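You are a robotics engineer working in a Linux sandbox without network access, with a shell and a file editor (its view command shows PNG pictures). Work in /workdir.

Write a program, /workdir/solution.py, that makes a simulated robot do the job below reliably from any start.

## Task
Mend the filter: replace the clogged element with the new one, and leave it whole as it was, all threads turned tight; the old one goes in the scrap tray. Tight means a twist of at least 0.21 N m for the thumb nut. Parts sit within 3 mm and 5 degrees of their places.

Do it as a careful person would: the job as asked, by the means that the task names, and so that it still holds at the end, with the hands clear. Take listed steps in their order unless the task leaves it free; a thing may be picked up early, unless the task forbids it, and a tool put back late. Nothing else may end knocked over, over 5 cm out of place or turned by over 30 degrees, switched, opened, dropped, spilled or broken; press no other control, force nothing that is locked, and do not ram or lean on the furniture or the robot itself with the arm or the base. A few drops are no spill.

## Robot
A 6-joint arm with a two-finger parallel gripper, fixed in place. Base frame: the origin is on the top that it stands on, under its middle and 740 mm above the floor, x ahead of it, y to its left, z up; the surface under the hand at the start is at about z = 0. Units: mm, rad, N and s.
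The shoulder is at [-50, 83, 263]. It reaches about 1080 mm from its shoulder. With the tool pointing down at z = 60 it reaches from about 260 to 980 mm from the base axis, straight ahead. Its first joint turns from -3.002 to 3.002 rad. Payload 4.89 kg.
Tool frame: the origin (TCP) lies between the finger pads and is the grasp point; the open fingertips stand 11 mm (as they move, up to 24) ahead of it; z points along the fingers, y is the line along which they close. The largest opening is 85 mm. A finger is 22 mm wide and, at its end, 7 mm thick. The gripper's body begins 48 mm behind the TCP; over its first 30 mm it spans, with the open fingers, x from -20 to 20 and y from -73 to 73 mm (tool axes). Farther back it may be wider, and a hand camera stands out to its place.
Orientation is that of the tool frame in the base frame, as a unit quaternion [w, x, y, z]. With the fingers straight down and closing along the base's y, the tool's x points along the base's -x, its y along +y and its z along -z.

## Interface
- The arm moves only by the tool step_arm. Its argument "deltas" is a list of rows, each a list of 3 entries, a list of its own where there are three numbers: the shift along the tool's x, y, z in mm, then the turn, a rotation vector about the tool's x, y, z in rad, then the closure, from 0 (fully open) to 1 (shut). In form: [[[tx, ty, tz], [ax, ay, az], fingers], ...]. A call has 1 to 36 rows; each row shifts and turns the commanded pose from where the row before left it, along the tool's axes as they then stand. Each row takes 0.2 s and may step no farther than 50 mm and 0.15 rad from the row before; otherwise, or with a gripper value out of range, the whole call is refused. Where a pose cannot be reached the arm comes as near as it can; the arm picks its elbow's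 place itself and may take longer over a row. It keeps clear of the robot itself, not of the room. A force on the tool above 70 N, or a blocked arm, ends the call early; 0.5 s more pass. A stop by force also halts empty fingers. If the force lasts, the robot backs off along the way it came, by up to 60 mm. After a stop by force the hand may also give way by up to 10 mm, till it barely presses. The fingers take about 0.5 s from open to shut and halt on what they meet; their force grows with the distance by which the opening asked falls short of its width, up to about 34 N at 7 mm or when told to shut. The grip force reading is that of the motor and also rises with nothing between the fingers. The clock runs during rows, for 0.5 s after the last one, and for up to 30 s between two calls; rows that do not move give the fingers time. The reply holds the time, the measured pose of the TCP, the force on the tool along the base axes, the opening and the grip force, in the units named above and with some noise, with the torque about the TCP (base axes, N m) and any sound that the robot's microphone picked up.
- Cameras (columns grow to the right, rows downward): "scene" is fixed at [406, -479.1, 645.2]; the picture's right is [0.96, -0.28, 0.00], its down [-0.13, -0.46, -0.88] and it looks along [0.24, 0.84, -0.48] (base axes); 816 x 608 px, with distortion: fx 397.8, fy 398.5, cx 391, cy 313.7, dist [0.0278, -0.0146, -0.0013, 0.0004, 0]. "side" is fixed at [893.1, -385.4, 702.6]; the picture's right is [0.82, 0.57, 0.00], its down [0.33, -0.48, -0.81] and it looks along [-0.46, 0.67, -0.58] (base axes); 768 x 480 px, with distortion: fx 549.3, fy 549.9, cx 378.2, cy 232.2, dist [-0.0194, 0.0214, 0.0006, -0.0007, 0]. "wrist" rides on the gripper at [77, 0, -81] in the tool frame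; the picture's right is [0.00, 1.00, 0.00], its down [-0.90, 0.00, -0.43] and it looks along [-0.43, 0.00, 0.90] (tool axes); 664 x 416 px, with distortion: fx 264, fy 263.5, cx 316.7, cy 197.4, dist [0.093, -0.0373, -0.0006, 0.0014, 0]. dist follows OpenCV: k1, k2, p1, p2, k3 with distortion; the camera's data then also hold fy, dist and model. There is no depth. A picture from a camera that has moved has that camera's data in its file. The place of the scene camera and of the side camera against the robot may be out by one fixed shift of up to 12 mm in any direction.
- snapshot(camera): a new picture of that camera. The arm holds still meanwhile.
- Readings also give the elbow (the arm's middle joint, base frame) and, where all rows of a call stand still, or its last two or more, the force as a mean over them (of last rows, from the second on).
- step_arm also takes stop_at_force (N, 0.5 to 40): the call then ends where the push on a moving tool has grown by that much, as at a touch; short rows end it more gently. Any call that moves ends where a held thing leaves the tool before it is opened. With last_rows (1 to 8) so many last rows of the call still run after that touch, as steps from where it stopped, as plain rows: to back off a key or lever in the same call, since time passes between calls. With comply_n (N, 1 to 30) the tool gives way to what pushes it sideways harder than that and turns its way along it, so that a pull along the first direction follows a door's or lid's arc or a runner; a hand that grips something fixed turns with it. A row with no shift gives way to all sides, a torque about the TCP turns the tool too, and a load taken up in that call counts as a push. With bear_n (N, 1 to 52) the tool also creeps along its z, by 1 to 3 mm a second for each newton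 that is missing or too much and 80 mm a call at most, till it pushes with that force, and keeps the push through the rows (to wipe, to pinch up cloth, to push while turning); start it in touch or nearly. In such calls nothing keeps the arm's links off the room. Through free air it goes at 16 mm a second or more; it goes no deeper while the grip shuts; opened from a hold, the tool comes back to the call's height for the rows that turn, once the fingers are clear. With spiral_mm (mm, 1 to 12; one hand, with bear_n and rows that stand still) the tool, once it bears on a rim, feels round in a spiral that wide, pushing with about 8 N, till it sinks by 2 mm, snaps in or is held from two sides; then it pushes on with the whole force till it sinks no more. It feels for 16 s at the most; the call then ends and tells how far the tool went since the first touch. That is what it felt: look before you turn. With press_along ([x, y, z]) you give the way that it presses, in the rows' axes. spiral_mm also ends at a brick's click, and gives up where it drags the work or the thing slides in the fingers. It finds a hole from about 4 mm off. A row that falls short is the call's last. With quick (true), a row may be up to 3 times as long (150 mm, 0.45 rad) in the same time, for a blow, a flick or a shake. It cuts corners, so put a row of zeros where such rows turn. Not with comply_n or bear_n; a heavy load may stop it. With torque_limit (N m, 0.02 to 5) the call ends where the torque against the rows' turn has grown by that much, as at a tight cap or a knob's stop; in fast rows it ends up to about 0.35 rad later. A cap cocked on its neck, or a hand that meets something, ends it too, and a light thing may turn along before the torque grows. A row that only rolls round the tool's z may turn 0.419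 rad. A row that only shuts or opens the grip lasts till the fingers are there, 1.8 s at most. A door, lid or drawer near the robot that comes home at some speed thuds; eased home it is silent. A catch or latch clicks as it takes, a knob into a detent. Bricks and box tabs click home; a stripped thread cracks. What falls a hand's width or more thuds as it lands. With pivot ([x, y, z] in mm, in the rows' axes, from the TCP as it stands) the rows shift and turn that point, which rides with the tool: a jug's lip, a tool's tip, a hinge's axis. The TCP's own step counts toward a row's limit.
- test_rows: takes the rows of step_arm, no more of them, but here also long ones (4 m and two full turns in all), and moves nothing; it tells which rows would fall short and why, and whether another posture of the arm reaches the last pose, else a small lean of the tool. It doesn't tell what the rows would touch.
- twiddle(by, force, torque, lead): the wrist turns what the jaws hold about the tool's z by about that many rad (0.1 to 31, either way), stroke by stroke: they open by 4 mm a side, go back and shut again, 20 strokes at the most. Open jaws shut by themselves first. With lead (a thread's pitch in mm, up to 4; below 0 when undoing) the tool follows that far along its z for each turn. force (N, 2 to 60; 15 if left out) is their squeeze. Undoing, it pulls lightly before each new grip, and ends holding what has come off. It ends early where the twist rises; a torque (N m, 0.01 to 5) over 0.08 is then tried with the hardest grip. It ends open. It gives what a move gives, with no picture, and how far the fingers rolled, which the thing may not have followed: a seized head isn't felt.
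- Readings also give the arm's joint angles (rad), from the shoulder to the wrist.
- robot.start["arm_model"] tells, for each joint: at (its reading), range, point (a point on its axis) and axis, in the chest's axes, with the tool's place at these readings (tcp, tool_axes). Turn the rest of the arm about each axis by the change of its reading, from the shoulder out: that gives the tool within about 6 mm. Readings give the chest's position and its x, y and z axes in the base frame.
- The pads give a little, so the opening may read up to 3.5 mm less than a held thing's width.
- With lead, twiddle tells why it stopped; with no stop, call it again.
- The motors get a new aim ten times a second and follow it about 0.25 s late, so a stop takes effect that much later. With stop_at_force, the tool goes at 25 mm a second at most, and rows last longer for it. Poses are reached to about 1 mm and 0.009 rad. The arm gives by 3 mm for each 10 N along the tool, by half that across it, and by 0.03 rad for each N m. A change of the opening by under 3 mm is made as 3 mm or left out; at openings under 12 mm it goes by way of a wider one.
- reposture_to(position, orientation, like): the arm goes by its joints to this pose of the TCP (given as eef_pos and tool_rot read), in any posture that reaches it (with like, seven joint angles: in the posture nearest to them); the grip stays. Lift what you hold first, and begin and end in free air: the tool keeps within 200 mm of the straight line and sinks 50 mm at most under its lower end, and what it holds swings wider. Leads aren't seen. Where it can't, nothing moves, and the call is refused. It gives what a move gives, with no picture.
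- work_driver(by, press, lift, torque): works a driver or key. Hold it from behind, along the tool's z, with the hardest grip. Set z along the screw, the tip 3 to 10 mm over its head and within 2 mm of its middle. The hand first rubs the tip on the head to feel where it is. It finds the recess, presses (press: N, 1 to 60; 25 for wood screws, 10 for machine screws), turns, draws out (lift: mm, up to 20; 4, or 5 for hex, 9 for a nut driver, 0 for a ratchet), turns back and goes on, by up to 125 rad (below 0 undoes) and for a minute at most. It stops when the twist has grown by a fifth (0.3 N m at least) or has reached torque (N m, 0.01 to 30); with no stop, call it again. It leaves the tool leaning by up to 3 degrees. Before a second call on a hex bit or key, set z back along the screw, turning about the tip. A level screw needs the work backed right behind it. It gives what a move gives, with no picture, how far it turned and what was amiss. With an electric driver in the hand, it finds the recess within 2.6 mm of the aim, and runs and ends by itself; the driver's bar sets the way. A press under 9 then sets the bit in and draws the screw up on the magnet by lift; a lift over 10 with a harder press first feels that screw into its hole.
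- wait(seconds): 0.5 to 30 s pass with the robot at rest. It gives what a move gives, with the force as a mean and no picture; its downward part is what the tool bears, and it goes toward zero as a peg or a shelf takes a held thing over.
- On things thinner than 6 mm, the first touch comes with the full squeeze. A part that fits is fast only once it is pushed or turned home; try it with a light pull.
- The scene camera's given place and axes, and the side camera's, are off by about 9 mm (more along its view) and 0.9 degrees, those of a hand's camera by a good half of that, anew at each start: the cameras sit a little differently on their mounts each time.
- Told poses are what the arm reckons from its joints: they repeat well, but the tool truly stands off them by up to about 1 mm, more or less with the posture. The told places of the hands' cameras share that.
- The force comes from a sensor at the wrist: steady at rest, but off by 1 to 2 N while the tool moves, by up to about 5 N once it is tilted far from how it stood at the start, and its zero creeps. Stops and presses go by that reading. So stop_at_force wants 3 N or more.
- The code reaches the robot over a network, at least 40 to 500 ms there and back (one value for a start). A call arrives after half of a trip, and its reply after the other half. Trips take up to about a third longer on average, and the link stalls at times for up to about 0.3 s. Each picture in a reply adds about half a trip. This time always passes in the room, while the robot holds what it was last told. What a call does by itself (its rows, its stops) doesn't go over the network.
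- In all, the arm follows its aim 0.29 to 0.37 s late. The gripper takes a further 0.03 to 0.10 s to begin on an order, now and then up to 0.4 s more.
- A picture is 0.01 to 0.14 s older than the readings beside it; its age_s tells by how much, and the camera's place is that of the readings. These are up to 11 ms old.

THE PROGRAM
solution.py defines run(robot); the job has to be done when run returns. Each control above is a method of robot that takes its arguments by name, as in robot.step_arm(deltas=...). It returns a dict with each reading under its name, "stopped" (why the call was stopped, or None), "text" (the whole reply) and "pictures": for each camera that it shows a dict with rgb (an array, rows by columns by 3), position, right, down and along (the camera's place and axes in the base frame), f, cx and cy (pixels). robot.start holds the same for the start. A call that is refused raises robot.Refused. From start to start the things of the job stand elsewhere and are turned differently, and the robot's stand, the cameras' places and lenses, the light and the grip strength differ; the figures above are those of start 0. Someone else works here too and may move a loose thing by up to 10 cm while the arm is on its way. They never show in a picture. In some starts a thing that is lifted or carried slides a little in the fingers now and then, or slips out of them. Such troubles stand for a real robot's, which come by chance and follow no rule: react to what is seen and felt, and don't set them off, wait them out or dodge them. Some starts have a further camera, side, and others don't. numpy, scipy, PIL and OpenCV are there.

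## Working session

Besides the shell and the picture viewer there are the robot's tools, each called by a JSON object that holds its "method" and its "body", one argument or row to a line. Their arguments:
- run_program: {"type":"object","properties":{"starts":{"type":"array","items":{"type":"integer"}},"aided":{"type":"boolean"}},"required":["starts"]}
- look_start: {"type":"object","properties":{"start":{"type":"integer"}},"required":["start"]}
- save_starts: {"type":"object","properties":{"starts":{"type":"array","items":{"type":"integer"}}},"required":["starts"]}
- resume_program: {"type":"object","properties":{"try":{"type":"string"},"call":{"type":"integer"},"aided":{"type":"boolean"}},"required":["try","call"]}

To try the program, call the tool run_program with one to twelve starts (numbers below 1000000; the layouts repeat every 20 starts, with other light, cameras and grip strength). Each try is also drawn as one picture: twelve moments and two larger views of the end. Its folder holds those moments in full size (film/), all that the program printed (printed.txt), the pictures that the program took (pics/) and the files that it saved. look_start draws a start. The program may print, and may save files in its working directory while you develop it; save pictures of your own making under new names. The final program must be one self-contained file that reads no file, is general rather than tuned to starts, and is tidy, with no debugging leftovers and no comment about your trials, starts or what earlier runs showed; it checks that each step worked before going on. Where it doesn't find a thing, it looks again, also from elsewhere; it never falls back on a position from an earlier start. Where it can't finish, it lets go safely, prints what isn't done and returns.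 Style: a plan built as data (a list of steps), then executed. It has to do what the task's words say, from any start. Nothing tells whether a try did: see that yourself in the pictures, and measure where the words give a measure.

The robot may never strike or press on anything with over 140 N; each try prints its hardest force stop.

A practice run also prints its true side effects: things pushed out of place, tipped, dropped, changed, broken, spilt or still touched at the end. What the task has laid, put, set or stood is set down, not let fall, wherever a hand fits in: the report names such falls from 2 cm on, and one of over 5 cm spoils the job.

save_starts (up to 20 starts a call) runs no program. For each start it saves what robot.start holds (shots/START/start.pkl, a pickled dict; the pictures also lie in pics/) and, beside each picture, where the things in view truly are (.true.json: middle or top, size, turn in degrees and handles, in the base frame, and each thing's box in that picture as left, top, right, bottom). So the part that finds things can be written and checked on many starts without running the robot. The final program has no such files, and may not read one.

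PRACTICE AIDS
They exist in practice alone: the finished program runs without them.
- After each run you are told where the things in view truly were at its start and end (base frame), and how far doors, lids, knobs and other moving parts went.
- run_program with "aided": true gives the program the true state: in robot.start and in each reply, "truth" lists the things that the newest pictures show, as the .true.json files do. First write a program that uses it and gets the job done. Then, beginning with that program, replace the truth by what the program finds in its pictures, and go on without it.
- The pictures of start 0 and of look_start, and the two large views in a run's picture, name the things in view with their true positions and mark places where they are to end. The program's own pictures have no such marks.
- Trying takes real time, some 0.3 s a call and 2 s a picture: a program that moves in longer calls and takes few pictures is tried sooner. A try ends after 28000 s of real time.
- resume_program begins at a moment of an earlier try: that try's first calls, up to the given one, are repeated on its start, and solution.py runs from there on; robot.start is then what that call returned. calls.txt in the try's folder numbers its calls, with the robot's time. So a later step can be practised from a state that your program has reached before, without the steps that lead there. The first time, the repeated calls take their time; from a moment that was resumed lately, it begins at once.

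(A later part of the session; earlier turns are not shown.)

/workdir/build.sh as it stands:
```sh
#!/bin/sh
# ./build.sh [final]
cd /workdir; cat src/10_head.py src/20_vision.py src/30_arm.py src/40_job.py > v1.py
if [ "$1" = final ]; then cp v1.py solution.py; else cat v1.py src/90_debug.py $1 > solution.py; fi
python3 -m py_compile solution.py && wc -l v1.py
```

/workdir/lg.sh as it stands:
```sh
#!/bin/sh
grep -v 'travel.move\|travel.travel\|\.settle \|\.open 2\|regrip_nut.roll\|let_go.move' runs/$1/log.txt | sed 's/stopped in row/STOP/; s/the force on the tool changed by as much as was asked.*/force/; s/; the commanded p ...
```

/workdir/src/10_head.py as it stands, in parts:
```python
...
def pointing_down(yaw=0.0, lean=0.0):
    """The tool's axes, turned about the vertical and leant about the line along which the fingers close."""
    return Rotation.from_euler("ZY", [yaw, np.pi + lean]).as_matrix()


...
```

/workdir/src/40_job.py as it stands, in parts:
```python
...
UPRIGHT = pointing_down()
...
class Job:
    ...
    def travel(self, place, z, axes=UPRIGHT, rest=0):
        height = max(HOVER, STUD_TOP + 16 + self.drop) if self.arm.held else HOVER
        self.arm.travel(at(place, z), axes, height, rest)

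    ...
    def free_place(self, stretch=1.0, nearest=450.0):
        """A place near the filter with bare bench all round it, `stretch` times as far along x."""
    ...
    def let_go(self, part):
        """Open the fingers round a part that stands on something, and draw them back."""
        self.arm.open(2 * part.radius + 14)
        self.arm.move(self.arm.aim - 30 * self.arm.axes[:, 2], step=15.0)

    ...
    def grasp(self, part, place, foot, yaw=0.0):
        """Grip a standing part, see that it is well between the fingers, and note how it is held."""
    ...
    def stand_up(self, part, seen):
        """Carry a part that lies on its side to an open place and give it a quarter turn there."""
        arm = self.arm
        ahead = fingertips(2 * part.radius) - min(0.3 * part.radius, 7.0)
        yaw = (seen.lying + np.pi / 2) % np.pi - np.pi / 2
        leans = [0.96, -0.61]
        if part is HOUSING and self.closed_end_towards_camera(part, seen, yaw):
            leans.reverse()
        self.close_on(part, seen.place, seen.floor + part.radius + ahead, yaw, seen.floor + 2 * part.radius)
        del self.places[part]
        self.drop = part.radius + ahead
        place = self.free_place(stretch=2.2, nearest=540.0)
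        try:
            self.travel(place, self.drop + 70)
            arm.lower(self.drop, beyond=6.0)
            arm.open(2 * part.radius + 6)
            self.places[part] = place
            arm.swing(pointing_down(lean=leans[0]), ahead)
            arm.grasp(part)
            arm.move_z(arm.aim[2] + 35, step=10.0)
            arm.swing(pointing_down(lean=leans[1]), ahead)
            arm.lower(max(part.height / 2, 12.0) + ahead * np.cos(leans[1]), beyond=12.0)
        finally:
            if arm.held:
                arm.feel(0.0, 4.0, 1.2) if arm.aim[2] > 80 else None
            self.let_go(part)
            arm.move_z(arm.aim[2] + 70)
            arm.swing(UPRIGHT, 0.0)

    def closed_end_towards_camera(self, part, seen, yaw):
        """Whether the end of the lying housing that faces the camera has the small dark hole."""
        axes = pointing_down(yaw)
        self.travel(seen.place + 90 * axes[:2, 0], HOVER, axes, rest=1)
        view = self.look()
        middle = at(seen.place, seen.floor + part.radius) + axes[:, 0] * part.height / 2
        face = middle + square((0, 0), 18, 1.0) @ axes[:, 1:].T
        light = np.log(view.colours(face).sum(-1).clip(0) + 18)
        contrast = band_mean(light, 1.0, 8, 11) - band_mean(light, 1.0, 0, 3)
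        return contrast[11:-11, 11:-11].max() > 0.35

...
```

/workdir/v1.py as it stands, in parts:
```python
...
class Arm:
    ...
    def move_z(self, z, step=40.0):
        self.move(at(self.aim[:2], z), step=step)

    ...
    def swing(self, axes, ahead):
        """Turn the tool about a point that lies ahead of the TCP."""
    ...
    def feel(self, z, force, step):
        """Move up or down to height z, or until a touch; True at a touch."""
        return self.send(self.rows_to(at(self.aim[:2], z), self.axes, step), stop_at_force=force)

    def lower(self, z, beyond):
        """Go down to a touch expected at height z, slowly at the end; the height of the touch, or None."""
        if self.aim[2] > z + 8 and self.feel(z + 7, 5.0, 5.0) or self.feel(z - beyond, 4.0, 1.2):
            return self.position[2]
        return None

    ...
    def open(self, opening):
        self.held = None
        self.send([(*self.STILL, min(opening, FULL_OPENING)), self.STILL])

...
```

```bash
cd /workdir && python3 - <<'E'
import re
p='src/40_job.py'; s=open(p).read()
s=s.replace("""            if arm.held:
                arm.feel(0.0, 4.0, 1.2) if arm.aim[2] > 80 else None
            self.let_go(part)
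""","""            if arm.held:
                arm.feel(0.0, 3.0, 1.2) if False else None
            self.let_go(part)
""") if False else s
old=s[s.index("        place = self.free_place(stretch=2.2, nearest=540.0)"):s.index("    def closed_end_towards_camera")]
new='''        place = self.free_place(stretch=2.2, nearest=540.0)
        self.travel(place, self.drop + 70)
        arm.lower(self.drop, beyond=6.0)
        arm.open(2 * part.radius + 6)
        self.places[part] = place
        arm.swing(pointing_down(lean=leans[0]), ahead)
        arm.grasp(part)
        arm.move_z(arm.aim[2] + 35, step=10.0)
        arm.swing(pointing_down(lean=leans[1]), ahead)
        arm.lower(max(part.height / 2, 12.0) + ahead * np.cos(leans[1]), beyond=12.0)
        self.let_go(part)
        arm.move_z(arm.aim[2] + 70)
        arm.swing(UPRIGHT, 0.0)

'''
s=s.replace(old,new)
open(p,'w').write(s)
E
./build.sh
```

```text
991 v1.py
```

{"method": "run_program", "body": {
  "starts": [4,6,10,11,12,14,15,16],
  "aided": true
}}

```text
start 4: the program ran to its end; ended at 753 s after 438 calls; force stops 0; side effects: service bench torch was pushed out of place; picture: runs/015_start4/film.png
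truly, at the start (base frame, mm): new element middle [437.0, 81.0, 25.0], turned 100.0 degrees; filter housing middle [400.0, 190.0, 73.0], turned 0.0 degrees; sealing collar middle [400.0, 190.0, 116.0], turned 0.0 degrees; thumb nut middle [400.0, 190.0, 129.0], turned 0.0 degrees; scrap tray top [650.0, 300.0, 4.0], turned 180.0 degrees; scrap tray middle [650.0, 300.0, 15.0], turned 0.0 degrees; leaflet middle [383.0, 502.0, 133.0], turned -2.0 degrees
truly, at the end (base frame, mm): new element middle [230.0, 105.0, 25.0], turned 96.0 degrees; magnet ring middle [304.0, 334.0, 6.0], turned 0.0 degrees; filter housing middle [532.0, 122.0, 39.0], turned 0.0 degrees; sealing collar middle [504.0, 286.0, 5.0], turned 0.0 degrees; thumb nut middle [400.0, 322.0, 9.0], turned -156.0 degrees; clogged element middle [650.0, 302.0, 29.0], turned 1.0 degrees; scrap tray top [650.0, 300.0, 4.0], turned -180.0 degrees; torch middle [488.0, -10.0, 22.0], turned 1.0 degrees; scrap tray middle [650.0, 300.0, 15.0], turned 0.0 degrees
Setback: the new element slipped out of the fingers; trying again.
Setback: the new element still lies on its side; trying again.
Setback: the new element still lies on its side; trying again.
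Setback: the new element still lies on its side; trying again.
Setback: the new element still lies on its side; trying again.
Setback: the new element still lies on its side; giving up.
Stopped because it failed too often. Not done: fit (new element), fit (magnet ring), fit (filter housing), fit (sealing collar), fit (thumb nut), screw_down (thumb nut), tighten (thumb nut), inspect (thumb nut).

start 6: the program ran to its end; ended at 622 s after 358 calls; force stops 0; side effects: none; picture: runs/015_start6/film.png
truly, at the start (base frame, mm): new element middle [486.0, 162.0, 25.0], turned -88.0 degrees; filter housing middle [400.0, 90.0, 73.0], turned 0.0 degrees; sealing collar middle [400.0, 90.0, 116.0], turned 0.0 degrees; thumb nut middle [400.0, 90.0, 129.0], turned 0.0 degrees; scrap tray top [650.0, 200.0, 4.0], turned 180.0 degrees; scrap tray middle [650.0, 200.0, 15.0], turned 0.0 degrees
truly, at the end (base frame, mm): new element middle [400.0, 90.0, 65.0], turned -88.0 degrees; filter housing middle [401.0, 91.0, 73.0], turned 23.0 degrees; sealing collar middle [400.0, 90.0, 116.0], turned 0.0 degrees; thumb nut middle [400.0, 90.0, 129.0], turned 93.0 degrees; clogged element middle [650.0, 201.0, 29.0], turned 0.0 degrees; scrap tray top [650.0, 200.0, 4.0], turned 180.0 degrees; scrap tray middle [650.0, 200.0, 15.0], turned 0.0 degrees; leaflet middle [344.0, 408.0, 133.0], turned -7.0 degrees; torch middle [780.0, -85.0, 22.0], turned -13.0 degrees
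Setback: the hand met something on its way down to the filter housing; trying again.
The nut took a twist of 0.29 N m.
The filter is whole again with the new element, and the old one is in the scrap tray.

start 10: the program ran to its end; ended at 560 s after 341 calls; force stops 0; side effects: none; picture: runs/015_start10/film.png
truly, at the start (base frame, mm): new element middle [658.0, 164.0, 25.0], turned 72.0 degrees; filter housing middle [550.0, 190.0, 73.0], turned 0.0 degrees; sealing collar middle [550.0, 190.0, 116.0], turned 0.0 degrees; thumb nut middle [550.0, 190.0, 129.0], turned 0.0 degrees; scrap tray top [800.0, 300.0, 4.0], turned 180.0 degrees
truly, at the end (base frame, mm): new element middle [549.0, 190.0, 65.0], turned 50.0 degrees; filter housing middle [551.0, 190.0, 73.0], turned -3.0 degrees; sealing collar middle [550.0, 190.0, 116.0], turned -12.0 degrees; thumb nut middle [550.0, 190.0, 129.0], turned -170.0 degrees; clogged element middle [800.0, 301.0, 29.0], turned -6.0 degrees; scrap tray top [800.0, 300.0, 4.0], turned -180.0 degrees; scrap tray middle [800.0, 300.0, 15.0], turned 0.0 degrees; leaflet middle [485.0, 353.0, 133.0], turned 3.0 degrees; torch middle [930.0, 15.0, 22.0], turned -13.0 degrees
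The nut took a twist of 0.33 N m.
The filter is whole again with the new element, and the old one is in the scrap tray.

start 11: the program ran to its end; ended at 622 s after 378 calls; force stops 0; side effects: none; picture: runs/015_start11/film.png
truly, at the start (base frame, mm): new element middle [821.0, 113.0, 25.0], turned -61.0 degrees; filter housing middle [500.0, 90.0, 73.0], turned 0.0 degrees; sealing collar middle [500.0, 90.0, 116.0], turned 0.0 degrees; thumb nut middle [500.0, 90.0, 129.0], turned 0.0 degrees; scrap tray top [626.0, 109.0, 4.0], turned 92.0 degrees; leaflet middle [440.0, 361.0, 133.0], turned 17.0 degrees
truly, at the end (base frame, mm): new element middle [500.0, 90.0, 65.0], turned -58.0 degrees; filter housing middle [501.0, 90.0, 73.0], turned 0.0 degrees; sealing collar middle [500.0, 90.0, 116.0], turned 0.0 degrees; thumb nut middle [500.0, 90.0, 129.0], turned -159.0 degrees; clogged element middle [626.0, 109.0, 29.0], turned 0.0 degrees; scrap tray top [626.0, 109.0, 4.0], turned 92.0 degrees; scrap tray middle [626.0, 109.0, 15.0], turned -88.0 degrees; leaflet middle [440.0, 361.0, 133.0], turned 17.0 degrees; torch middle [880.0, -85.0, 22.0], turned -13.0 degrees
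Setback: the thumb nut doesn't show clearly; trying again.
Setback: the thumb nut doesn't show clearly; trying again.
The nut took a twist of 0.32 N m.
The filter is whole again with the new element, and the old one is in the scrap tray.

start 12: the program ran to its end; ended at 566 s after 345 calls; force stops 0; side effects: none; picture: runs/015_start12/film.png
truly, at the start (base frame, mm): new element middle [484.0, 415.0, 25.0], turned 149.0 degrees; filter housing middle [500.0, 240.0, 73.0], turned 0.0 degrees; sealing collar middle [500.0, 240.0, 116.0], turned 0.0 degrees; thumb nut middle [500.0, 240.0, 129.0], turned 0.0 degrees; scrap tray top [750.0, 350.0, 4.0], turned 180.0 degrees; leaflet middle [508.0, 568.0, 133.0], turned 1.0 degrees
truly, at the end (base frame, mm): new element middle [500.0, 240.0, 65.0], turned 149.0 degrees; filter housing middle [501.0, 240.0, 73.0], turned 0.0 degrees; sealing collar middle [500.0, 239.0, 116.0], turned 0.0 degrees; thumb nut middle [500.0, 240.0, 129.0], turned 129.0 degrees; clogged element middle [749.0, 350.0, 29.0], turned 0.0 degrees; scrap tray top [750.0, 350.0, 4.0], turned 180.0 degrees; scrap tray middle [750.0, 350.0, 15.0], turned 0.0 degrees; leaflet middle [508.0, 568.0, 133.0], turned 1.0 degrees; torch middle [880.0, 65.0, 22.0], turned -13.0 degrees
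The nut took a twist of 0.30 N m.
The filter is whole again with the new element, and the old one is in the scrap tray.

start 14: the program ran to its end; ended at 614 s after 345 calls; force stops 0; side effects: none; picture: runs/015_start14/film.png
truly, at the start (base frame, mm): new element middle [637.0, -37.0, 25.0], turned 138.0 degrees; filter housing middle [500.0, 140.0, 73.0], turned 0.0 degrees; sealing collar middle [500.0, 140.0, 116.0], turned 0.0 degrees; thumb nut middle [500.0, 140.0, 129.0], turned 0.0 degrees; scrap tray top [750.0, 250.0, 4.0], turned 180.0 degrees
truly, at the end (base frame, mm): new element middle [500.0, 140.0, 65.0], turned 138.0 degrees; filter housing middle [500.0, 140.0, 73.0], turned 3.0 degrees; sealing collar middle [500.0, 140.0, 116.0], turned 0.0 degrees; thumb nut middle [500.0, 140.0, 129.0], turned -168.0 degrees; clogged element middle [749.0, 252.0, 29.0], turned 0.0 degrees; scrap tray top [750.0, 250.0, 4.0], turned 180.0 degrees; scrap tray middle [750.0, 250.0, 15.0], turned 0.0 degrees; torch middle [880.0, -35.0, 22.0], turned -13.0 degrees; leaflet middle [404.0, 402.0, 133.0], turned 18.0 degrees
The nut took a twist of 0.29 N m.
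The filter is whole again with the new element, and the old one is in the scrap tray.

start 15: the program ran to its end; ended at 630 s after 354 calls; force stops 0; side effects: none; picture: runs/015_start15/film.png
truly, at the start (base frame, mm): new element middle [652.0, 152.0, 25.0], turned -40.0 degrees; filter housing middle [500.0, 90.0, 73.0], turned 0.0 degrees; sealing collar middle [500.0, 90.0, 116.0], turned 0.0 degrees; thumb nut middle [500.0, 90.0, 129.0], turned 0.0 degrees; scrap tray top [778.0, 96.0, 4.0], turned -123.0 degrees; leaflet middle [459.0, 398.0, 133.0], turned 1.0 degrees
truly, at the end (base frame, mm): new element middle [501.0, 89.0, 65.0], turned -36.0 degrees; filter housing middle [500.0, 90.0, 73.0], turned 0.0 degrees; sealing collar middle [499.0, 90.0, 116.0], turned -56.0 degrees; thumb nut middle [500.0, 90.0, 129.0], turned -164.0 degrees; clogged element middle [778.0, 97.0, 29.0], turned 0.0 degrees; scrap tray top [778.0, 96.0, 4.0], turned -123.0 degrees; scrap tray middle [778.0, 96.0, 15.0], turned 57.0 degrees; torch middle [880.0, -85.0, 22.0], turned -13.0 degrees
Setback: the fingers missed the new element; trying again.
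The nut took a twist of 0.29 N m.
The filter is whole again with the new element, and the old one is in the scrap tray.

start 16: the program ran to its end; ended at 660 s after 371 calls; force stops 0; side effects: none; picture: runs/015_start16/film.png
truly, at the start (base frame, mm): new element middle [734.0, 260.0, 25.0], turned -54.0 degrees; filter housing middle [550.0, 240.0, 73.0], turned 0.0 degrees; sealing collar middle [550.0, 240.0, 116.0], turned 0.0 degrees; thumb nut middle [550.0, 240.0, 129.0], turned 0.0 degrees; scrap tray top [875.0, 221.0, 4.0], turned 133.0 degrees
truly, at the end (base frame, mm): new element middle [549.0, 240.0, 65.0], turned -138.0 degrees; filter housing middle [550.0, 240.0, 73.0], turned -5.0 degrees; sealing collar middle [550.0, 240.0, 116.0], turned 0.0 degrees; thumb nut middle [550.0, 240.0, 129.0], turned 129.0 degrees; clogged element middle [876.0, 222.0, 29.0], turned 0.0 degrees; scrap tray top [875.0, 221.0, 4.0], turned 134.0 degrees; scrap tray middle [875.0, 221.0, 15.0], turned -46.0 degrees; torch middle [930.0, 65.0, 22.0], turned -13.0 degrees
Setback: the new element slipped out of the fingers; trying again.
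The nut took a twist of 0.31 N m.
The filter is whole again with the new element, and the old one is in the scrap tray.
```

View /workdir/runs/015_start4/film.png

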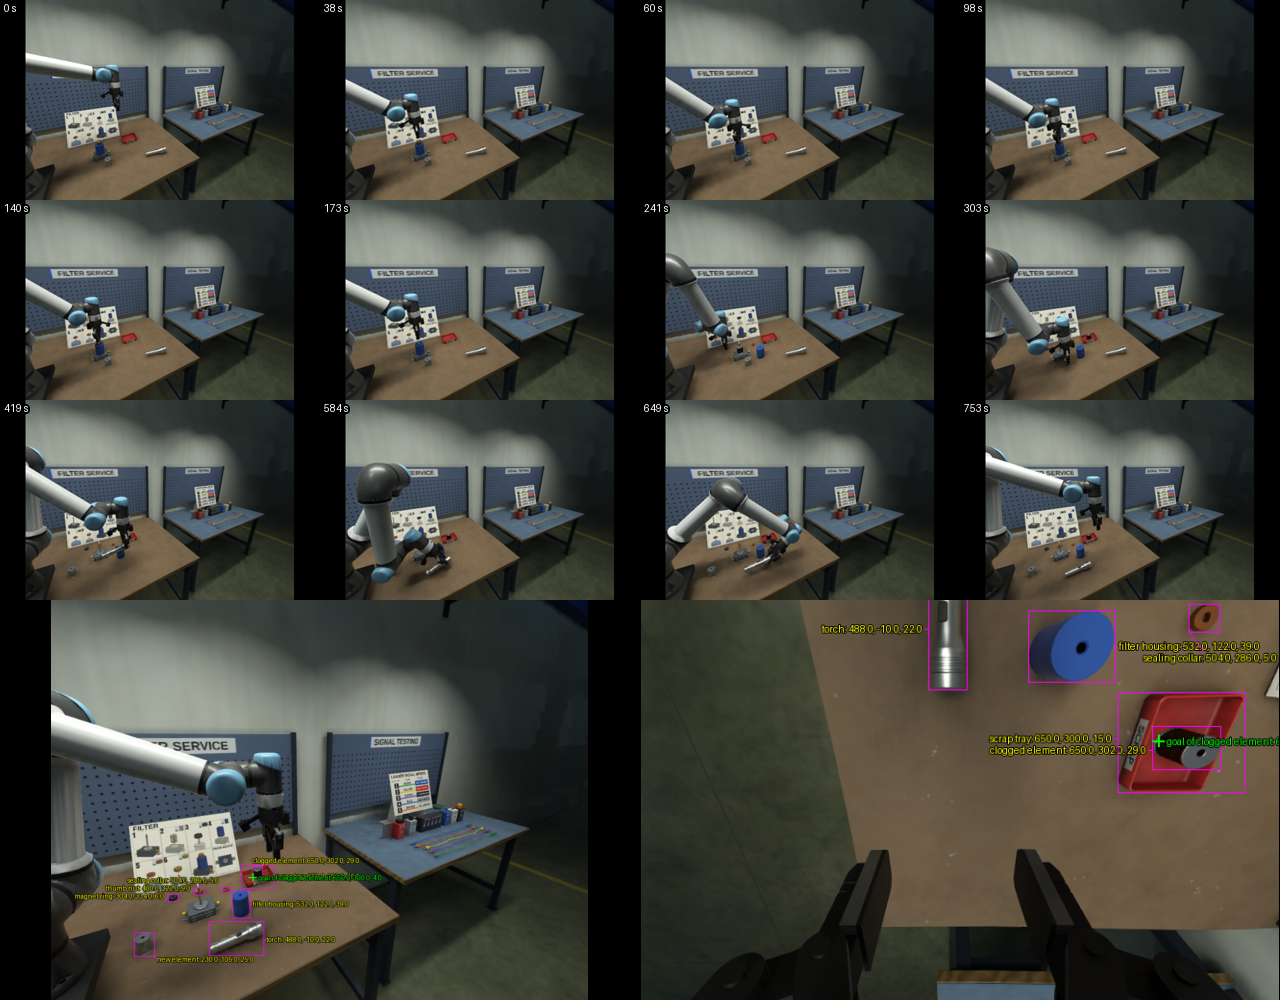

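```bash
cd /workdir && ./lg.sh 015_start4 230 | sed -n '/===== scrap/,$p' | head -230
```

```text
===== scrap ['clogged element'] axis [399.68 189.9 ] mount [-2.31 -8.87 10.05] [-0.3  -0.24  0.43]
137 t 251.7 SNAP scrap.locate_tray.search.look_down.look 
       tray [] -> [648.71 301.41]
       tray [] -> [648.71 301.41]
140 t 256.2 SNAP scrap.take.sits_on_stud.look 
       measure ['clogged element', 90.0, ([399.68, 189.9 ])] -> [399.06 190.72] r 20.59 sup 0.93
       sits_on_stud ['clogged element'] -> True
142 t 259.9 scrap.take.grasp.close_on.feel 6 {'saf': 5.0} p [400.0, 189.2, 92.9] F [0.4, -0.2, 0.3] Tz 0.0 w 64.0 j6 0.155 
143 t 263.1 scrap.take.grasp.close_on.grasp 7  p [400.0, 189.2, 93.0] F [0.47, -0.2, 0.48] Tz 0.0 w 41.9 j6 0.155 
144 t 263.1 SNAP scrap.take.grasp.held_across.look ('HELD', ([ 0. , -0.2,  0. ]), 'tilt', 0)
       measure ['clogged element', (90.0), ([400. , 189.2])] -> [399.06 189.7 ] r 20.35 sup 0.71
       held_across ['clogged element'] -> 0.9408290267723487
145 t 268.5 scrap.take.feel 21 {'saf': 12.0} p [399.7, 189.3, 193.5] F [0.5, 0.2, -0.8] Tz -0.01 w 41.9 j6 0.155 
149 t 274.5 SNAP scrap.set_down.slide.held_across.look ('HELD', ([  0.8,   1. , -13.8]), 'tilt', 2)
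       measure ['clogged element', (118.8), ([649.2, 301. ])] -> None
       held_across ['clogged element'] -> None
       slide ['clogged element'] -> None
150 t 277.8 scrap.set_down.lower.feel 10 {'saf': 5.0} p [649.1, 300.9, 71.5] F [0.1, 0.3, -0.3] Tz 0.01 w 41.9 j6 0.267 
151 t 279.2 scrap.set_down.lower.feel 18 {'saf': 4.0} p [649.3, 301.0, 71.1] F [0.2, 0.2, 0.6] Tz -0.01 w 41.9 j6 0.267 STOP 4: force
156 t 285.4 SNAP scrap.in_tray.locate_tray.search.look_down.look 
       tray [] -> [649.31 302.11]
       tray [] -> [649.31 302.11]
       in_tray ['clogged element'] -> True
===== fit ['new element'] axis [399.68 189.9 ] mount [-2.31 -8.87 10.05] [-0.3  -0.24  0.43]
159 t 289.8 SNAP fit.take.locate.search.look_down.look 
       standing ['new element'] -> [(([437.03,  81.81]), 0.0), (([394.05, 175.82]), 34.0)]
161 t 292.6 SNAP fit.take.locate.look_down.look 
       measure ['new element', 50.0, ([437.03,  81.81])] -> [437.08  81.83] r 20.57 sup 1.00
       roomiest_yaw ['new element'] -> 0.0
165 t 300.0 fit.take.grasp.close_on.feel 13 {'saf': 5.0} p [437.8, 81.6, 52.5] F [0.5, -0.1, 0.4] Tz 0.0 w 64.0 j6 -0.141 
166 t 302.6 fit.take.grasp.close_on.grasp 7  p [437.7, 81.6, 52.6] F [0.38, -0.37, 0.3] Tz -0.01 w 41.3 j6 -0.141 
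167 t 302.6 SNAP fit.take.grasp.held_across.look ('HELD', ([-0.7,  0.4,  0.4]), 'tilt', 0)
       measure ['new element', (50.0), ([437.7,  81.6])] -> [436.39  82.42] r 20.39 sup 0.89
       held_across ['new element'] -> 1.3149839772097494
168 t 304.5 fit.take.move 3  p [437.3, 81.8, 72.3] F [1.0, -0.2, -1.5] Tz -0.02 w 41.3 j6 -0.141 
!!! Setback: the new element slipped out of the fingers; trying again.
173 t 311.3 SNAP fit.take.sits_on_stud.look 
       measure ['new element', 90.0, ([399.68, 189.9 ])] -> None
       sits_on_stud ['new element'] -> False
175 t 313.4 SNAP fit.take.locate.search.look_down.look 
       standing ['new element'] -> []
       patches ['new element', ([440.49, 187.51]), 330] -> [([672.49, 309.51]), ([516.49, 127.51]), ([578.49, 109.51]), ([746.49, 491.51]), ([648.49,  -2.49]), ([646.49, 397.51]), ([620.49, 495.51]), ([748.49, -92.49]), ([292.49, 
177 t 316.8 SNAP fit.take.locate.look_down.look 
179 t 318.8 SNAP fit.take.locate.look_down.look 
       fit_lying (([659.14, 303.56]), (1.7164824357446395), (0.5468676090240479))
181 t 322.0 SNAP fit.take.locate.look_down.look 
183 t 324.0 SNAP fit.take.locate.look_down.look 
       fit_lying (([563.83, 119.47]), (0.9698196640504196), (0.21601997315883636))
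185 t 327.8 SNAP fit.take.locate.search.look_down.look 
       standing ['new element'] -> [(([381.3 , 190.92]), 34.0)]
187 t 330.9 SNAP fit.take.locate.look_down.look 
       measure ['new element', 84.0, ([381.3 , 190.92])] -> [395.73 190.3 ] r 18.96 sup 1.00
       patches ['new element', ([346.19, 188.01]), 330] -> [([230.19, 102.01]), ([652.19, -65.99]), ([652.19, 306.01]), ([516.19, 126.01]), ([578.19, 114.01]), ([392.19, 320.01]), ([392.19, 318.01]), ([390.19, 320.01]), ([394.19, 
189 t 334.0 SNAP fit.take.locate.look_down.look 
191 t 336.1 SNAP fit.take.locate.look_down.look 
       fit_lying (([674.99, -48.05]), (1.8398411139210364), (0.010676924139261246))
193 t 339.1 SNAP fit.take.locate.look_down.look 
195 t 341.1 SNAP fit.take.locate.look_down.look 
       fit_lying (([565.43, 125.63]), (2.060462386073125), (0.19483360648155212))
196 t 343.6 fit.take.locate.search.move 6  p [655.5, 114.1, 400.6] F [0.8, 0.0, -1.2] Tz -0.03 w 85.1 j6 -0.035 
198 t 345.8 SNAP fit.take.locate.search.look_down.look 
       standing ['new element'] -> []
       patches ['new element', ([497.3 ,  77.81]), 330] -> [([805.3 , 359.81]), ([659.3 , 309.81]), ([555.3 , 129.81]), ([521.3 , 119.81]), ([ 803.3 , -174.19]), ([803.3 ,   9.81]), ([ 323.3 , -228.19]), ([ 803.3 , -228.19]), ([ 3
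200 t 349.9 SNAP fit.take.locate.look_down.look 
202 t 352.0 SNAP fit.take.locate.look_down.look 
       fit_lying (([797.3 , 351.81]), (0.0), (0.0))
204 t 355.8 SNAP fit.take.locate.look_down.look 
206 t 357.8 SNAP fit.take.locate.look_down.look 
       fit_lying (([544.25, 132.79]), (1.544292634319426), (0.3329491913318634))
207 t 360.4 fit.take.locate.search.move 6  p [634.1, 129.0, 399.8] F [1.4, -0.5, -0.8] Tz -0.01 w 85.1 j6 -0.01 
209 t 361.9 SNAP fit.take.locate.search.look_down.look 
       standing ['new element'] -> []
       patches ['new element', ([738.19, 117.21]), 330] -> [([568.19, 419.21]), ([650.19, 315.21]), ([ 568.19, -188.79]), ([842.19,  -0.79]), ([1046.19,  411.21]), ([1046.19, -124.79]), ([1044.19, -188.79]), ([ 966.19, -188.79]), 
211 t 365.6 SNAP fit.take.locate.look_down.look 
213 t 367.6 SNAP fit.take.locate.look_down.look 
       fit_lying (([568.15, 422.33]), (0.038745858042048206), (0.3745928108692169))
215 t 372.5 SNAP fit.take.locate.look_down.look 
217 t 374.5 SNAP fit.take.locate.look_down.look 
       fit_lying (([ 580.23, -200.96]), (0.021175985673486247), (0.2778042256832123))
218 t 377.2 fit.take.locate.search.move 6  p [646.9, -189.5, 400.0] F [0.4, 0.0, -1.1] Tz -0.02 w 85.1 j6 -0.532 
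220 t 380.0 SNAP fit.take.locate.search.look_down.look 
       standing ['new element'] -> [(([384.38, 164.39]), 34.0)]
222 t 383.3 SNAP fit.take.locate.look_down.look 
       measure ['new element', 84.0, ([384.38, 164.39])] -> None
       patches ['new element', ([378.6, -63.6]), 330] -> [([228.6, 114.4]), ([686.6, 220.4]), ([516.6, 114.4]), ([572.6, 150.4]), ([ 202.6, -197.6]), ([ 684.6, -369.6]), ([ 204.6, -369.6]), ([ 684.6, -199.6]), ([364.6, 176.4]), ([
224 t 385.9 SNAP fit.take.locate.look_down.look 
226 t 388.0 SNAP fit.take.locate.look_down.look 
       fit_lying (([667.17, 235.39]), (1.967463503556079), (0.03717273473739624))
228 t 390.8 SNAP fit.take.locate.look_down.look 
230 t 392.9 SNAP fit.take.locate.look_down.look 
       fit_lying (([526.02, 133.04]), (3.171868698492358), (0.3594951033592224))
231 t 395.5 fit.take.locate.search.move 6  p [651.4, 148.1, 399.4] F [0.6, -0.2, -0.8] Tz -0.03 w 85.1 j6 0.023 
233 t 397.8 SNAP fit.take.locate.search.look_down.look 
       standing ['new element'] -> []
       patches ['new element', ([717.8 , -83.69]), 330] -> [([1025.8 ,  194.31]), ([843.8 ,   2.31]), ([541.8 , 118.31]), ([ 543.8 , -389.69]), ([1023.8 , -389.69]), ([ 541.8 , -197.69]), ([735.8 ,  26.31]), ([1023.8 , -197.69])]
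235 t 401.0 SNAP fit.take.locate.look_down.look 
237 t 403.0 SNAP fit.take.locate.look_down.look 
       fit_lying (([835.48,   4.35]), (2.882339395103089), (0.6907815933227539))
241 t 411.4 fit.take.stand_up.close_on.feel 16 {'saf': 5.0} p [835.5, 3.8, 38.9] F [1.3, 0.2, -0.2] Tz -0.01 w 64.0 j6 0.089 
242 t 414.1 fit.take.stand_up.close_on.grasp 7  p [835.5, 3.8, 39.1] F [1.22, -0.05, 0.01] Tz 0.0 w 44.8 j6 0.087 
       free_place [] -> [543.68  -2.1 ]
246 t 424.5 fit.take.stand_up.lower.feel 13 {'saf': 5.0} p [543.7, -1.8, 47.1] F [0.6, -0.2, 0.8] Tz 0.04 w 44.2 j6 -0.279 
247 t 426.9 fit.take.stand_up.lower.feel 11 {'saf': 4.0} p [543.8, -2.2, 40.1] F [1.2, -0.1, -2.2] Tz 0.0 w 43.5 j6 -0.281 STOP 8: force
249 t 431.4 fit.take.stand_up.swing 12  p [556.7, -2.7, 32.7] F [1.8, 1.7, 0.2] Tz 0.14 w 48.0 j6 -0.113 
250 t 433.9 fit.take.stand_up.grasp 7  p [556.6, -2.7, 32.9] F [1.94, 1.41, 0.16] Tz 0.11 w 44.2 j6 -0.11 
251 t 435.6 fit.take.stand_up.move 4  p [556.6, -2.6, 67.7] F [2.3, 1.9, -2.3] Tz 0.14 w 44.2 j6 -0.115 
252 t 440.5 fit.take.stand_up.swing 20  p [533.0, -2.6, 71.1] F [-0.1, -0.5, -2.7] Tz 0.03 w 43.2 j6 -0.351 
253 t 442.6 fit.take.stand_up.lower.feel 6 {'saf': 5.0} p [533.1, -2.3, 44.2] F [0.2, -0.5, -1.7] Tz 0.05 w 42.9 j6 -0.349 
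254 t 444.3 fit.take.stand_up.lower.feel 16 {'saf': 4.0} p [533.2, -2.5, 41.9] F [0.2, -0.2, -0.2] Tz 0.03 w 42.9 j6 -0.349 STOP 5: force
257 t 448.4 fit.take.stand_up.move 2  p [515.9, -2.1, 136.7] F [-0.3, -0.5, -2.2] Tz 0.03 w 56.0 j6 -0.37 
258 t 450.9 fit.take.stand_up.swing 8  p [515.9, -2.5, 137.1] F [0.6, -0.1, -0.6] Tz 0.0 w 56.0 j6 -0.304 
261 t 453.8 SNAP fit.take.locate.search.look_down.look 
       standing ['new element'] -> []
       patches ['new element', ([583.53,  -4.4 ]), 330] -> [([433.53, 179.6 ]), ([553.53,   3.6 ]), ([651.53, 303.6 ]), ([547.53, 149.6 ]), ([525.53, 113.6 ]), ([891.53, 221.6 ]), ([767.53, 133.6 ]), ([ 431.53, -192.4 ]), ([ 889.5
263 t 457.2 SNAP fit.take.locate.look_down.look 
265 t 459.2 SNAP fit.take.locate.look_down.look 
       fit_lying (([439.04, 181.09]), (0.870507828600786), (0.3764527440071106))
267 t 461.8 SNAP fit.take.locate.look_down.look 
269 t 463.9 SNAP fit.take.locate.look_down.look 
       fit_lying (([547.71,   3.57]), (0.026095174734648785), (0.7052176594734192))
!!! Setback: the new element still lies on its side; trying again.
272 t 467.7 SNAP fit.take.locate.search.look_down.look 
       standing ['new element'] -> []
       patches ['new element', ([588.23,   2.01]), 330] -> [([438.23, 180.01]), ([554.23,   4.01]), ([652.23, 306.01]), ([546.23, 150.01]), ([526.23, 114.01]), ([894.23, 306.01]), ([798.23, 210.01]), ([ 894.23, -191.99]), ([ 436.2
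274 t 470.8 SNAP fit.take.locate.look_down.look 
276 t 472.8 SNAP fit.take.locate.look_down.look 
       fit_lying (([438.  , 180.37]), (0.8775550714742366), (0.3719225525856018))
278 t 475.4 SNAP fit.take.locate.look_down.look 
280 t 477.5 SNAP fit.take.locate.look_down.look 
       fit_lying (([547.2 ,   4.58]), (0.018201322390202154), (0.6988539695739746))
283 t 484.8 fit.take.stand_up.close_on.feel 16 {'saf': 5.0} p [547.4, 4.6, 38.7] F [1.0, -0.1, 0.1] Tz 0.0 w 64.0 j6 -0.288 
284 t 487.4 fit.take.stand_up.close_on.grasp 7  p [547.4, 4.6, 38.9] F [1.14, -0.07, 0.24] Tz 0.01 w 44.5 j6 -0.288 
       free_place [] -> [543.68  -2.1 ]
288 t 495.7 fit.take.stand_up.lower.feel 13 {'saf': 5.0} p [543.7, -2.0, 45.9] F [0.5, 0.4, -1.8] Tz 0.01 w 44.5 j6 -0.284 
289 t 498.2 fit.take.stand_up.lower.feel 11 {'saf': 4.0} p [543.7, -1.9, 39.2] F [0.6, 0.0, -1.9] Tz 0.01 w 44.2 j6 -0.284 STOP 9: force
291 t 502.9 fit.take.stand_up.swing 12  p [556.5, -2.0, 32.0] F [1.7, 1.9, 0.9] Tz 0.16 w 48.0 j6 -0.113 
292 t 505.2 fit.take.stand_up.grasp 7  p [556.8, -2.1, 31.8] F [1.36, 1.6, 0.55] Tz 0.13 w 44.2 j6 -0.115 
293 t 506.8 fit.take.stand_up.move 4  p [556.6, -1.5, 66.6] F [1.5, 2.0, -2.4] Tz 0.15 w 44.2 j6 -0.115 
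294 t 511.7 fit.take.stand_up.swing 20  p [533.2, -1.9, 70.2] F [0.0, -0.2, -1.6] Tz 0.02 w 42.9 j6 -0.356 
295 t 514.4 fit.take.stand_up.lower.feel 6 {'saf': 5.0} p [533.2, -1.8, 44.1] F [0.3, 0.0, -0.4] Tz 0.01 w 41.9 j6 -0.347 
296 t 516.3 fit.take.stand_up.lower.feel 16 {'saf': 4.0} p [533.3, -2.5, 40.3] F [0.5, -0.6, -3.1] Tz 0.06 w 41.9 j6 -0.347 STOP 6: force
299 t 520.4 fit.take.stand_up.move 2  p [515.7, -2.2, 135.3] F [-0.3, -0.3, -1.6] Tz 0.03 w 56.3 j6 -0.368 
300 t 522.8 fit.take.stand_up.swing 8  p [515.6, -2.1, 134.9] F [0.9, -0.1, -0.8] Tz -0.01 w 56.3 j6 -0.302 
303 t 525.7 SNAP fit.take.locate.search.look_down.look 
       standing ['new element'] -> []
       patches ['new element', ([583.81,  -3.82]), 330] -> [([433.81, 180.18]), ([651.81, 302.18]), ([553.81,   6.18]), ([547.81, 150.18]), ([527.81, 112.18]), ([765.81, 132.18]), ([891.81, 222.18]), ([ 763.81, -121.82]), ([ 889.8
305 t 529.2 SNAP fit.take.locate.look_down.look 
307 t 531.2 SNAP fit.take.locate.look_down.look 
       fit_lying (([437.71, 181.73]), (0.9868934679079393), (0.3817419707775116))
309 t 533.8 SNAP fit.take.locate.look_down.look 
311 t 535.9 SNAP fit.take.locate.look_down.look 
       fit_lying (([546.85,   5.65]), (-0.03879900610770547), (0.7025441527366638))
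!!! Setback: the new element still lies on its side; trying again.
314 t 539.9 SNAP fit.take.locate.search.look_down.look 
       standing ['new element'] -> []
       patches ['new element', ([587.11,   3.68]), 330] -> [([437.11, 179.68]), ([553.11,   5.68]), ([651.11, 305.68]), ([547.11, 147.68]), ([527.11, 113.68]), ([795.11, 211.68]), ([893.11, 305.68]), ([ 893.11, -192.32]), ([445.11
316 t 542.9 SNAP fit.take.locate.look_down.look 
318 t 544.9 SNAP fit.take.locate.look_down.look 
       fit_lying (([437.56, 180.8 ]), (0.9819506995931488), (0.3712560534477234))
320 t 547.5 SNAP fit.take.locate.look_down.look 
322 t 549.5 SNAP fit.take.locate.look_down.look 
       fit_lying (([546.82,   5.45]), (0.05617454163579224), (0.7054192423820496))
325 t 556.8 fit.take.stand_up.close_on.feel 16 {'saf': 5.0} p [546.6, 5.1, 39.1] F [0.1, 0.2, -0.4] Tz 0.0 w 64.3 j6 -0.323 
326 t 559.3 fit.take.stand_up.close_on.grasp 7  p [546.6, 5.2, 39.2] F [0.1, 0.15, -0.15] Tz -0.01 w 44.5 j6 -0.323 
       free_place [] -> [543.68  -2.1 ]
330 t 567.5 fit.take.stand_up.lower.feel 13 {'saf': 5.0} p [543.8, -2.1, 46.2] F [0.2, 0.0, -1.9] Tz 0.0 w 44.2 j6 -0.284 
331 t 570.0 fit.take.stand_up.lower.feel 11 {'saf': 4.0} p [544.1, -2.4, 39.4] F [-0.3, 0.5, -0.5] Tz 0.0 w 44.2 j6 -0.283 STOP 9: force
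333 t 574.8 fit.take.stand_up.swing 12  p [556.5, -2.4, 32.0] F [1.3, 1.8, 0.3] Tz 0.14 w 48.0 j6 -0.113 
334 t 577.2 fit.take.stand_up.grasp 7  p [556.6, -2.5, 31.9] F [1.55, 1.64, 0.38] Tz 0.13 w 44.2 j6 -0.117 
335 t 578.8 fit.take.stand_up.move 4  p [556.3, -2.5, 66.5] F [1.5, 1.4, -2.5] Tz 0.07 w 44.2 j6 -0.117 
336 t 583.7 fit.take.stand_up.swing 20  p [532.9, -2.2, 70.6] F [-0.1, 0.3, -2.2] Tz 0.0 w 43.2 j6 -0.349 
337 t 585.7 fit.take.stand_up.lower.feel 6 {'saf': 5.0} p [533.2, -2.1, 44.3] F [-0.6, 0.5, -2.1] Tz -0.04 w 42.9 j6 -0.349 
338 t 587.4 fit.take.stand_up.lower.feel 16 {'saf': 4.0} p [532.9, -2.0, 41.8] F [-0.2, 0.0, -2.2] Tz 0.01 w 42.9 j6 -0.349 STOP 4: force
341 t 591.6 fit.take.stand_up.move 2  p [515.6, -1.6, 136.3] F [-0.6, -0.1, -2.1] Tz 0.0 w 56.0 j6 -0.37 
342 t 594.0 fit.take.stand_up.swing 8  p [515.4, -1.8, 136.9] F [0.7, -0.4, -0.4] Tz 0.0 w 56.0 j6 -0.304 
345 t 596.9 SNAP fit.take.locate.search.look_down.look 
       standing ['new element'] -> []
       patches ['new element', ([582.35,  -4.18]), 330] -> [([434.35, 179.82]), ([552.35,  -6.18]), ([546.35, 149.82]), ([652.35, 301.82]), ([526.35, 111.82]), ([766.35, 133.82]), ([888.35, 221.82]), ([ 766.35, -122.18]), ([ 430.3
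347 t 600.1 SNAP fit.take.locate.look_down.look 
349 t 602.2 SNAP fit.take.locate.look_down.look 
       fit_lying (([438.47, 181.25]), (0.9364227399823082), (0.37027066946029663))
351 t 604.8 SNAP fit.take.locate.look_down.look 
353 t 606.8 SNAP fit.take.locate.look_down.look 
       fit_lying (([547.24,  -5.61]), (-0.05242372144510644), (0.7029331922531128))
!!! Setback: the new element still lies on its side; trying again.
356 t 610.6 SNAP fit.take.locate.search.look_down.look 
       standing ['new element'] -> []
       patches ['new element', ([586.75,  -7.97]), 330] -> [([436.75, 180.03]), ([650.75, 300.03]), ([552.75,  -5.97]), ([546.75, 152.03]), ([526.75, 112.03]), ([892.75, 296.03]), ([796.75, 202.03]), ([ 434.75, -191.97]), ([ 892.7
358 t 613.8 SNAP fit.take.locate.look_down.look 
360 t 615.8 SNAP fit.take.locate.look_down.look 
       fit_lying (([438.81, 180.22]), (0.8570527246082497), (0.3711015582084656))
362 t 618.3 SNAP fit.take.locate.look_down.look 
364 t 620.3 SNAP fit.take.locate.look_down.look 
       fit_lying (([546.97,  -5.96]), (-0.037664584130690154), (0.6993692517280579))
367 t 627.5 fit.take.stand_up.close_on.feel 16 {'saf': 5.0} p [545.9, -6.5, 38.2] F [0.3, 0.6, -0.3] Tz 0.0 w 64.0 j6 -0.255 
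368 t 630.0 fit.take.stand_up.close_on.grasp 7  p [546.0, -6.6, 38.4] F [0.36, 0.6, -0.13] Tz 0.0 w 44.2 j6 -0.255 
       free_place [] -> [543.68  -2.1 ]
372 t 638.3 fit.take.stand_up.lower.feel 13 {'saf': 5.0} p [543.6, -2.2, 45.8] F [0.7, 0.2, -2.6] Tz 0.01 w 44.2 j6 -0.284 
373 t 640.9 fit.take.stand_up.lower.feel 11 {'saf': 4.0} p [543.6, -3.3, 38.6] F [0.0, 0.4, -2.3] Tz 0.01 w 44.2 j6 -0.288 STOP 9: force
375 t 645.6 fit.take.stand_up.swing 12  p [556.1, -2.7, 31.2] F [1.1, 1.9, 0.3] Tz 0.15 w 48.0 j6 -0.117 
376 t 647.8 fit.take.stand_up.grasp 7  p [556.3, -2.8, 31.2] F [1.0, 2.0, 0.53] Tz 0.18 w 44.2 j6 -0.117 
377 t 649.5 fit.take.stand_up.move 4  p [556.3, -2.9, 65.9] F [1.3, 1.5, -2.4] Tz 0.11 w 44.2 j6 -0.115 
378 t 654.5 fit.take.stand_up.swing 20  p [532.9, -2.8, 69.7] F [-0.1, 0.4, -2.5] Tz -0.06 w 42.2 j6 -0.354 
379 t 656.4 fit.take.stand_up.lower.feel 5 {'saf': 5.0} p [532.4, -2.5, 44.8] F [0.1, 0.1, 0.9] Tz -0.01 w 41.6 j6 -0.356 
380 t 658.6 fit.take.stand_up.lower.feel 16 {'saf': 4.0} p [532.8, -2.5, 38.8] F [-0.7, 0.1, -3.7] Tz 0.0 w 41.6 j6 -0.356 STOP 7: force
383 t 662.7 fit.take.stand_up.move 2  p [514.7, -2.7, 133.3] F [0.0, -0.4, -2.0] Tz 0.02 w 56.3 j6 -0.38 
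384 t 665.2 fit.take.stand_up.swing 8  p [515.4, -2.2, 133.0] F [0.4, 0.1, -0.7] Tz -0.01 w 56.3 j6 -0.307 
387 t 668.1 SNAP fit.take.locate.search.look_down.look 
       standing ['new element'] -> []
       patches ['new element', ([581.48,  -4.75]), 330] -> [([433.48, 181.25]), ([651.48, 301.25]), ([551.48,  -6.75]), ([547.48, 151.25]), ([525.48, 113.25]), ([765.48, 133.25]), ([887.48, 221.25]), ([ 765.48, -122.75]), ([ 887.4
389 t 671.4 SNAP fit.take.locate.look_down.look 
391 t 673.5 SNAP fit.take.locate.look_down.look 
       fit_lying (([428.28, 177.38]), (1.563169791115821), (0.38179996609687805))
393 t 676.0 SNAP fit.take.locate.look_down.look 
395 t 678.0 SNAP fit.take.locate.look_down.look 
       fit_lying (([547.15,  -6.54]), (-0.04514154656689942), (0.7015383243560791))
!!! Setback: the new element still lies on its side; trying again.
398 t 681.8 SNAP fit.take.locate.search.look_down.look 
       standing ['new element'] -> []
       patches ['new element', ([586.68,  -8.76]), 330] -> [([436.68, 181.24]), ([552.68,  -6.76]), ([652.68, 301.24]), ([546.68, 151.24]), ([526.68, 113.24]), ([892.68, 297.24]), ([794.68, 199.24]), ([ 436.68, -192.76]), ([ 892.6
400 t 685.2 SNAP fit.take.locate.look_down.look 
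402 t 687.2 SNAP fit.take.locate.look_down.look 
       fit_lying (([437.97, 180.75]), (0.9278739714319371), (0.3764622211456299))
404 t 689.8 SNAP fit.take.locate.look_down.look 
406 t 691.8 SNAP fit.take.locate.look_down.look 
       fit_lying (([546.9 ,  -7.75]), (0.03462761917691699), (0.6991623640060425))
409 t 699.1 fit.take.stand_up.close_on.feel 16 {'saf': 5.0} p [546.2, -8.4, 37.4] F [0.1, -0.2, -0.2] Tz -0.01 w 64.3 j6 -0.332 
410 t 701.5 fit.take.stand_up.close_on.grasp 7  p [546.3, -8.4, 37.7] F [0.24, -0.2, 0.02] Tz -0.01 w 44.5 j6 -0.332 
       free_place [] -> [543.68  -2.1 ]
414 t 709.7 fit.take.stand_up.lower.feel 13 {'saf': 5.0} p [543.2, -2.7, 45.2] F [0.0, 0.1, -2.4] Tz 0.0 w 44.5 j6 -0.283 
```

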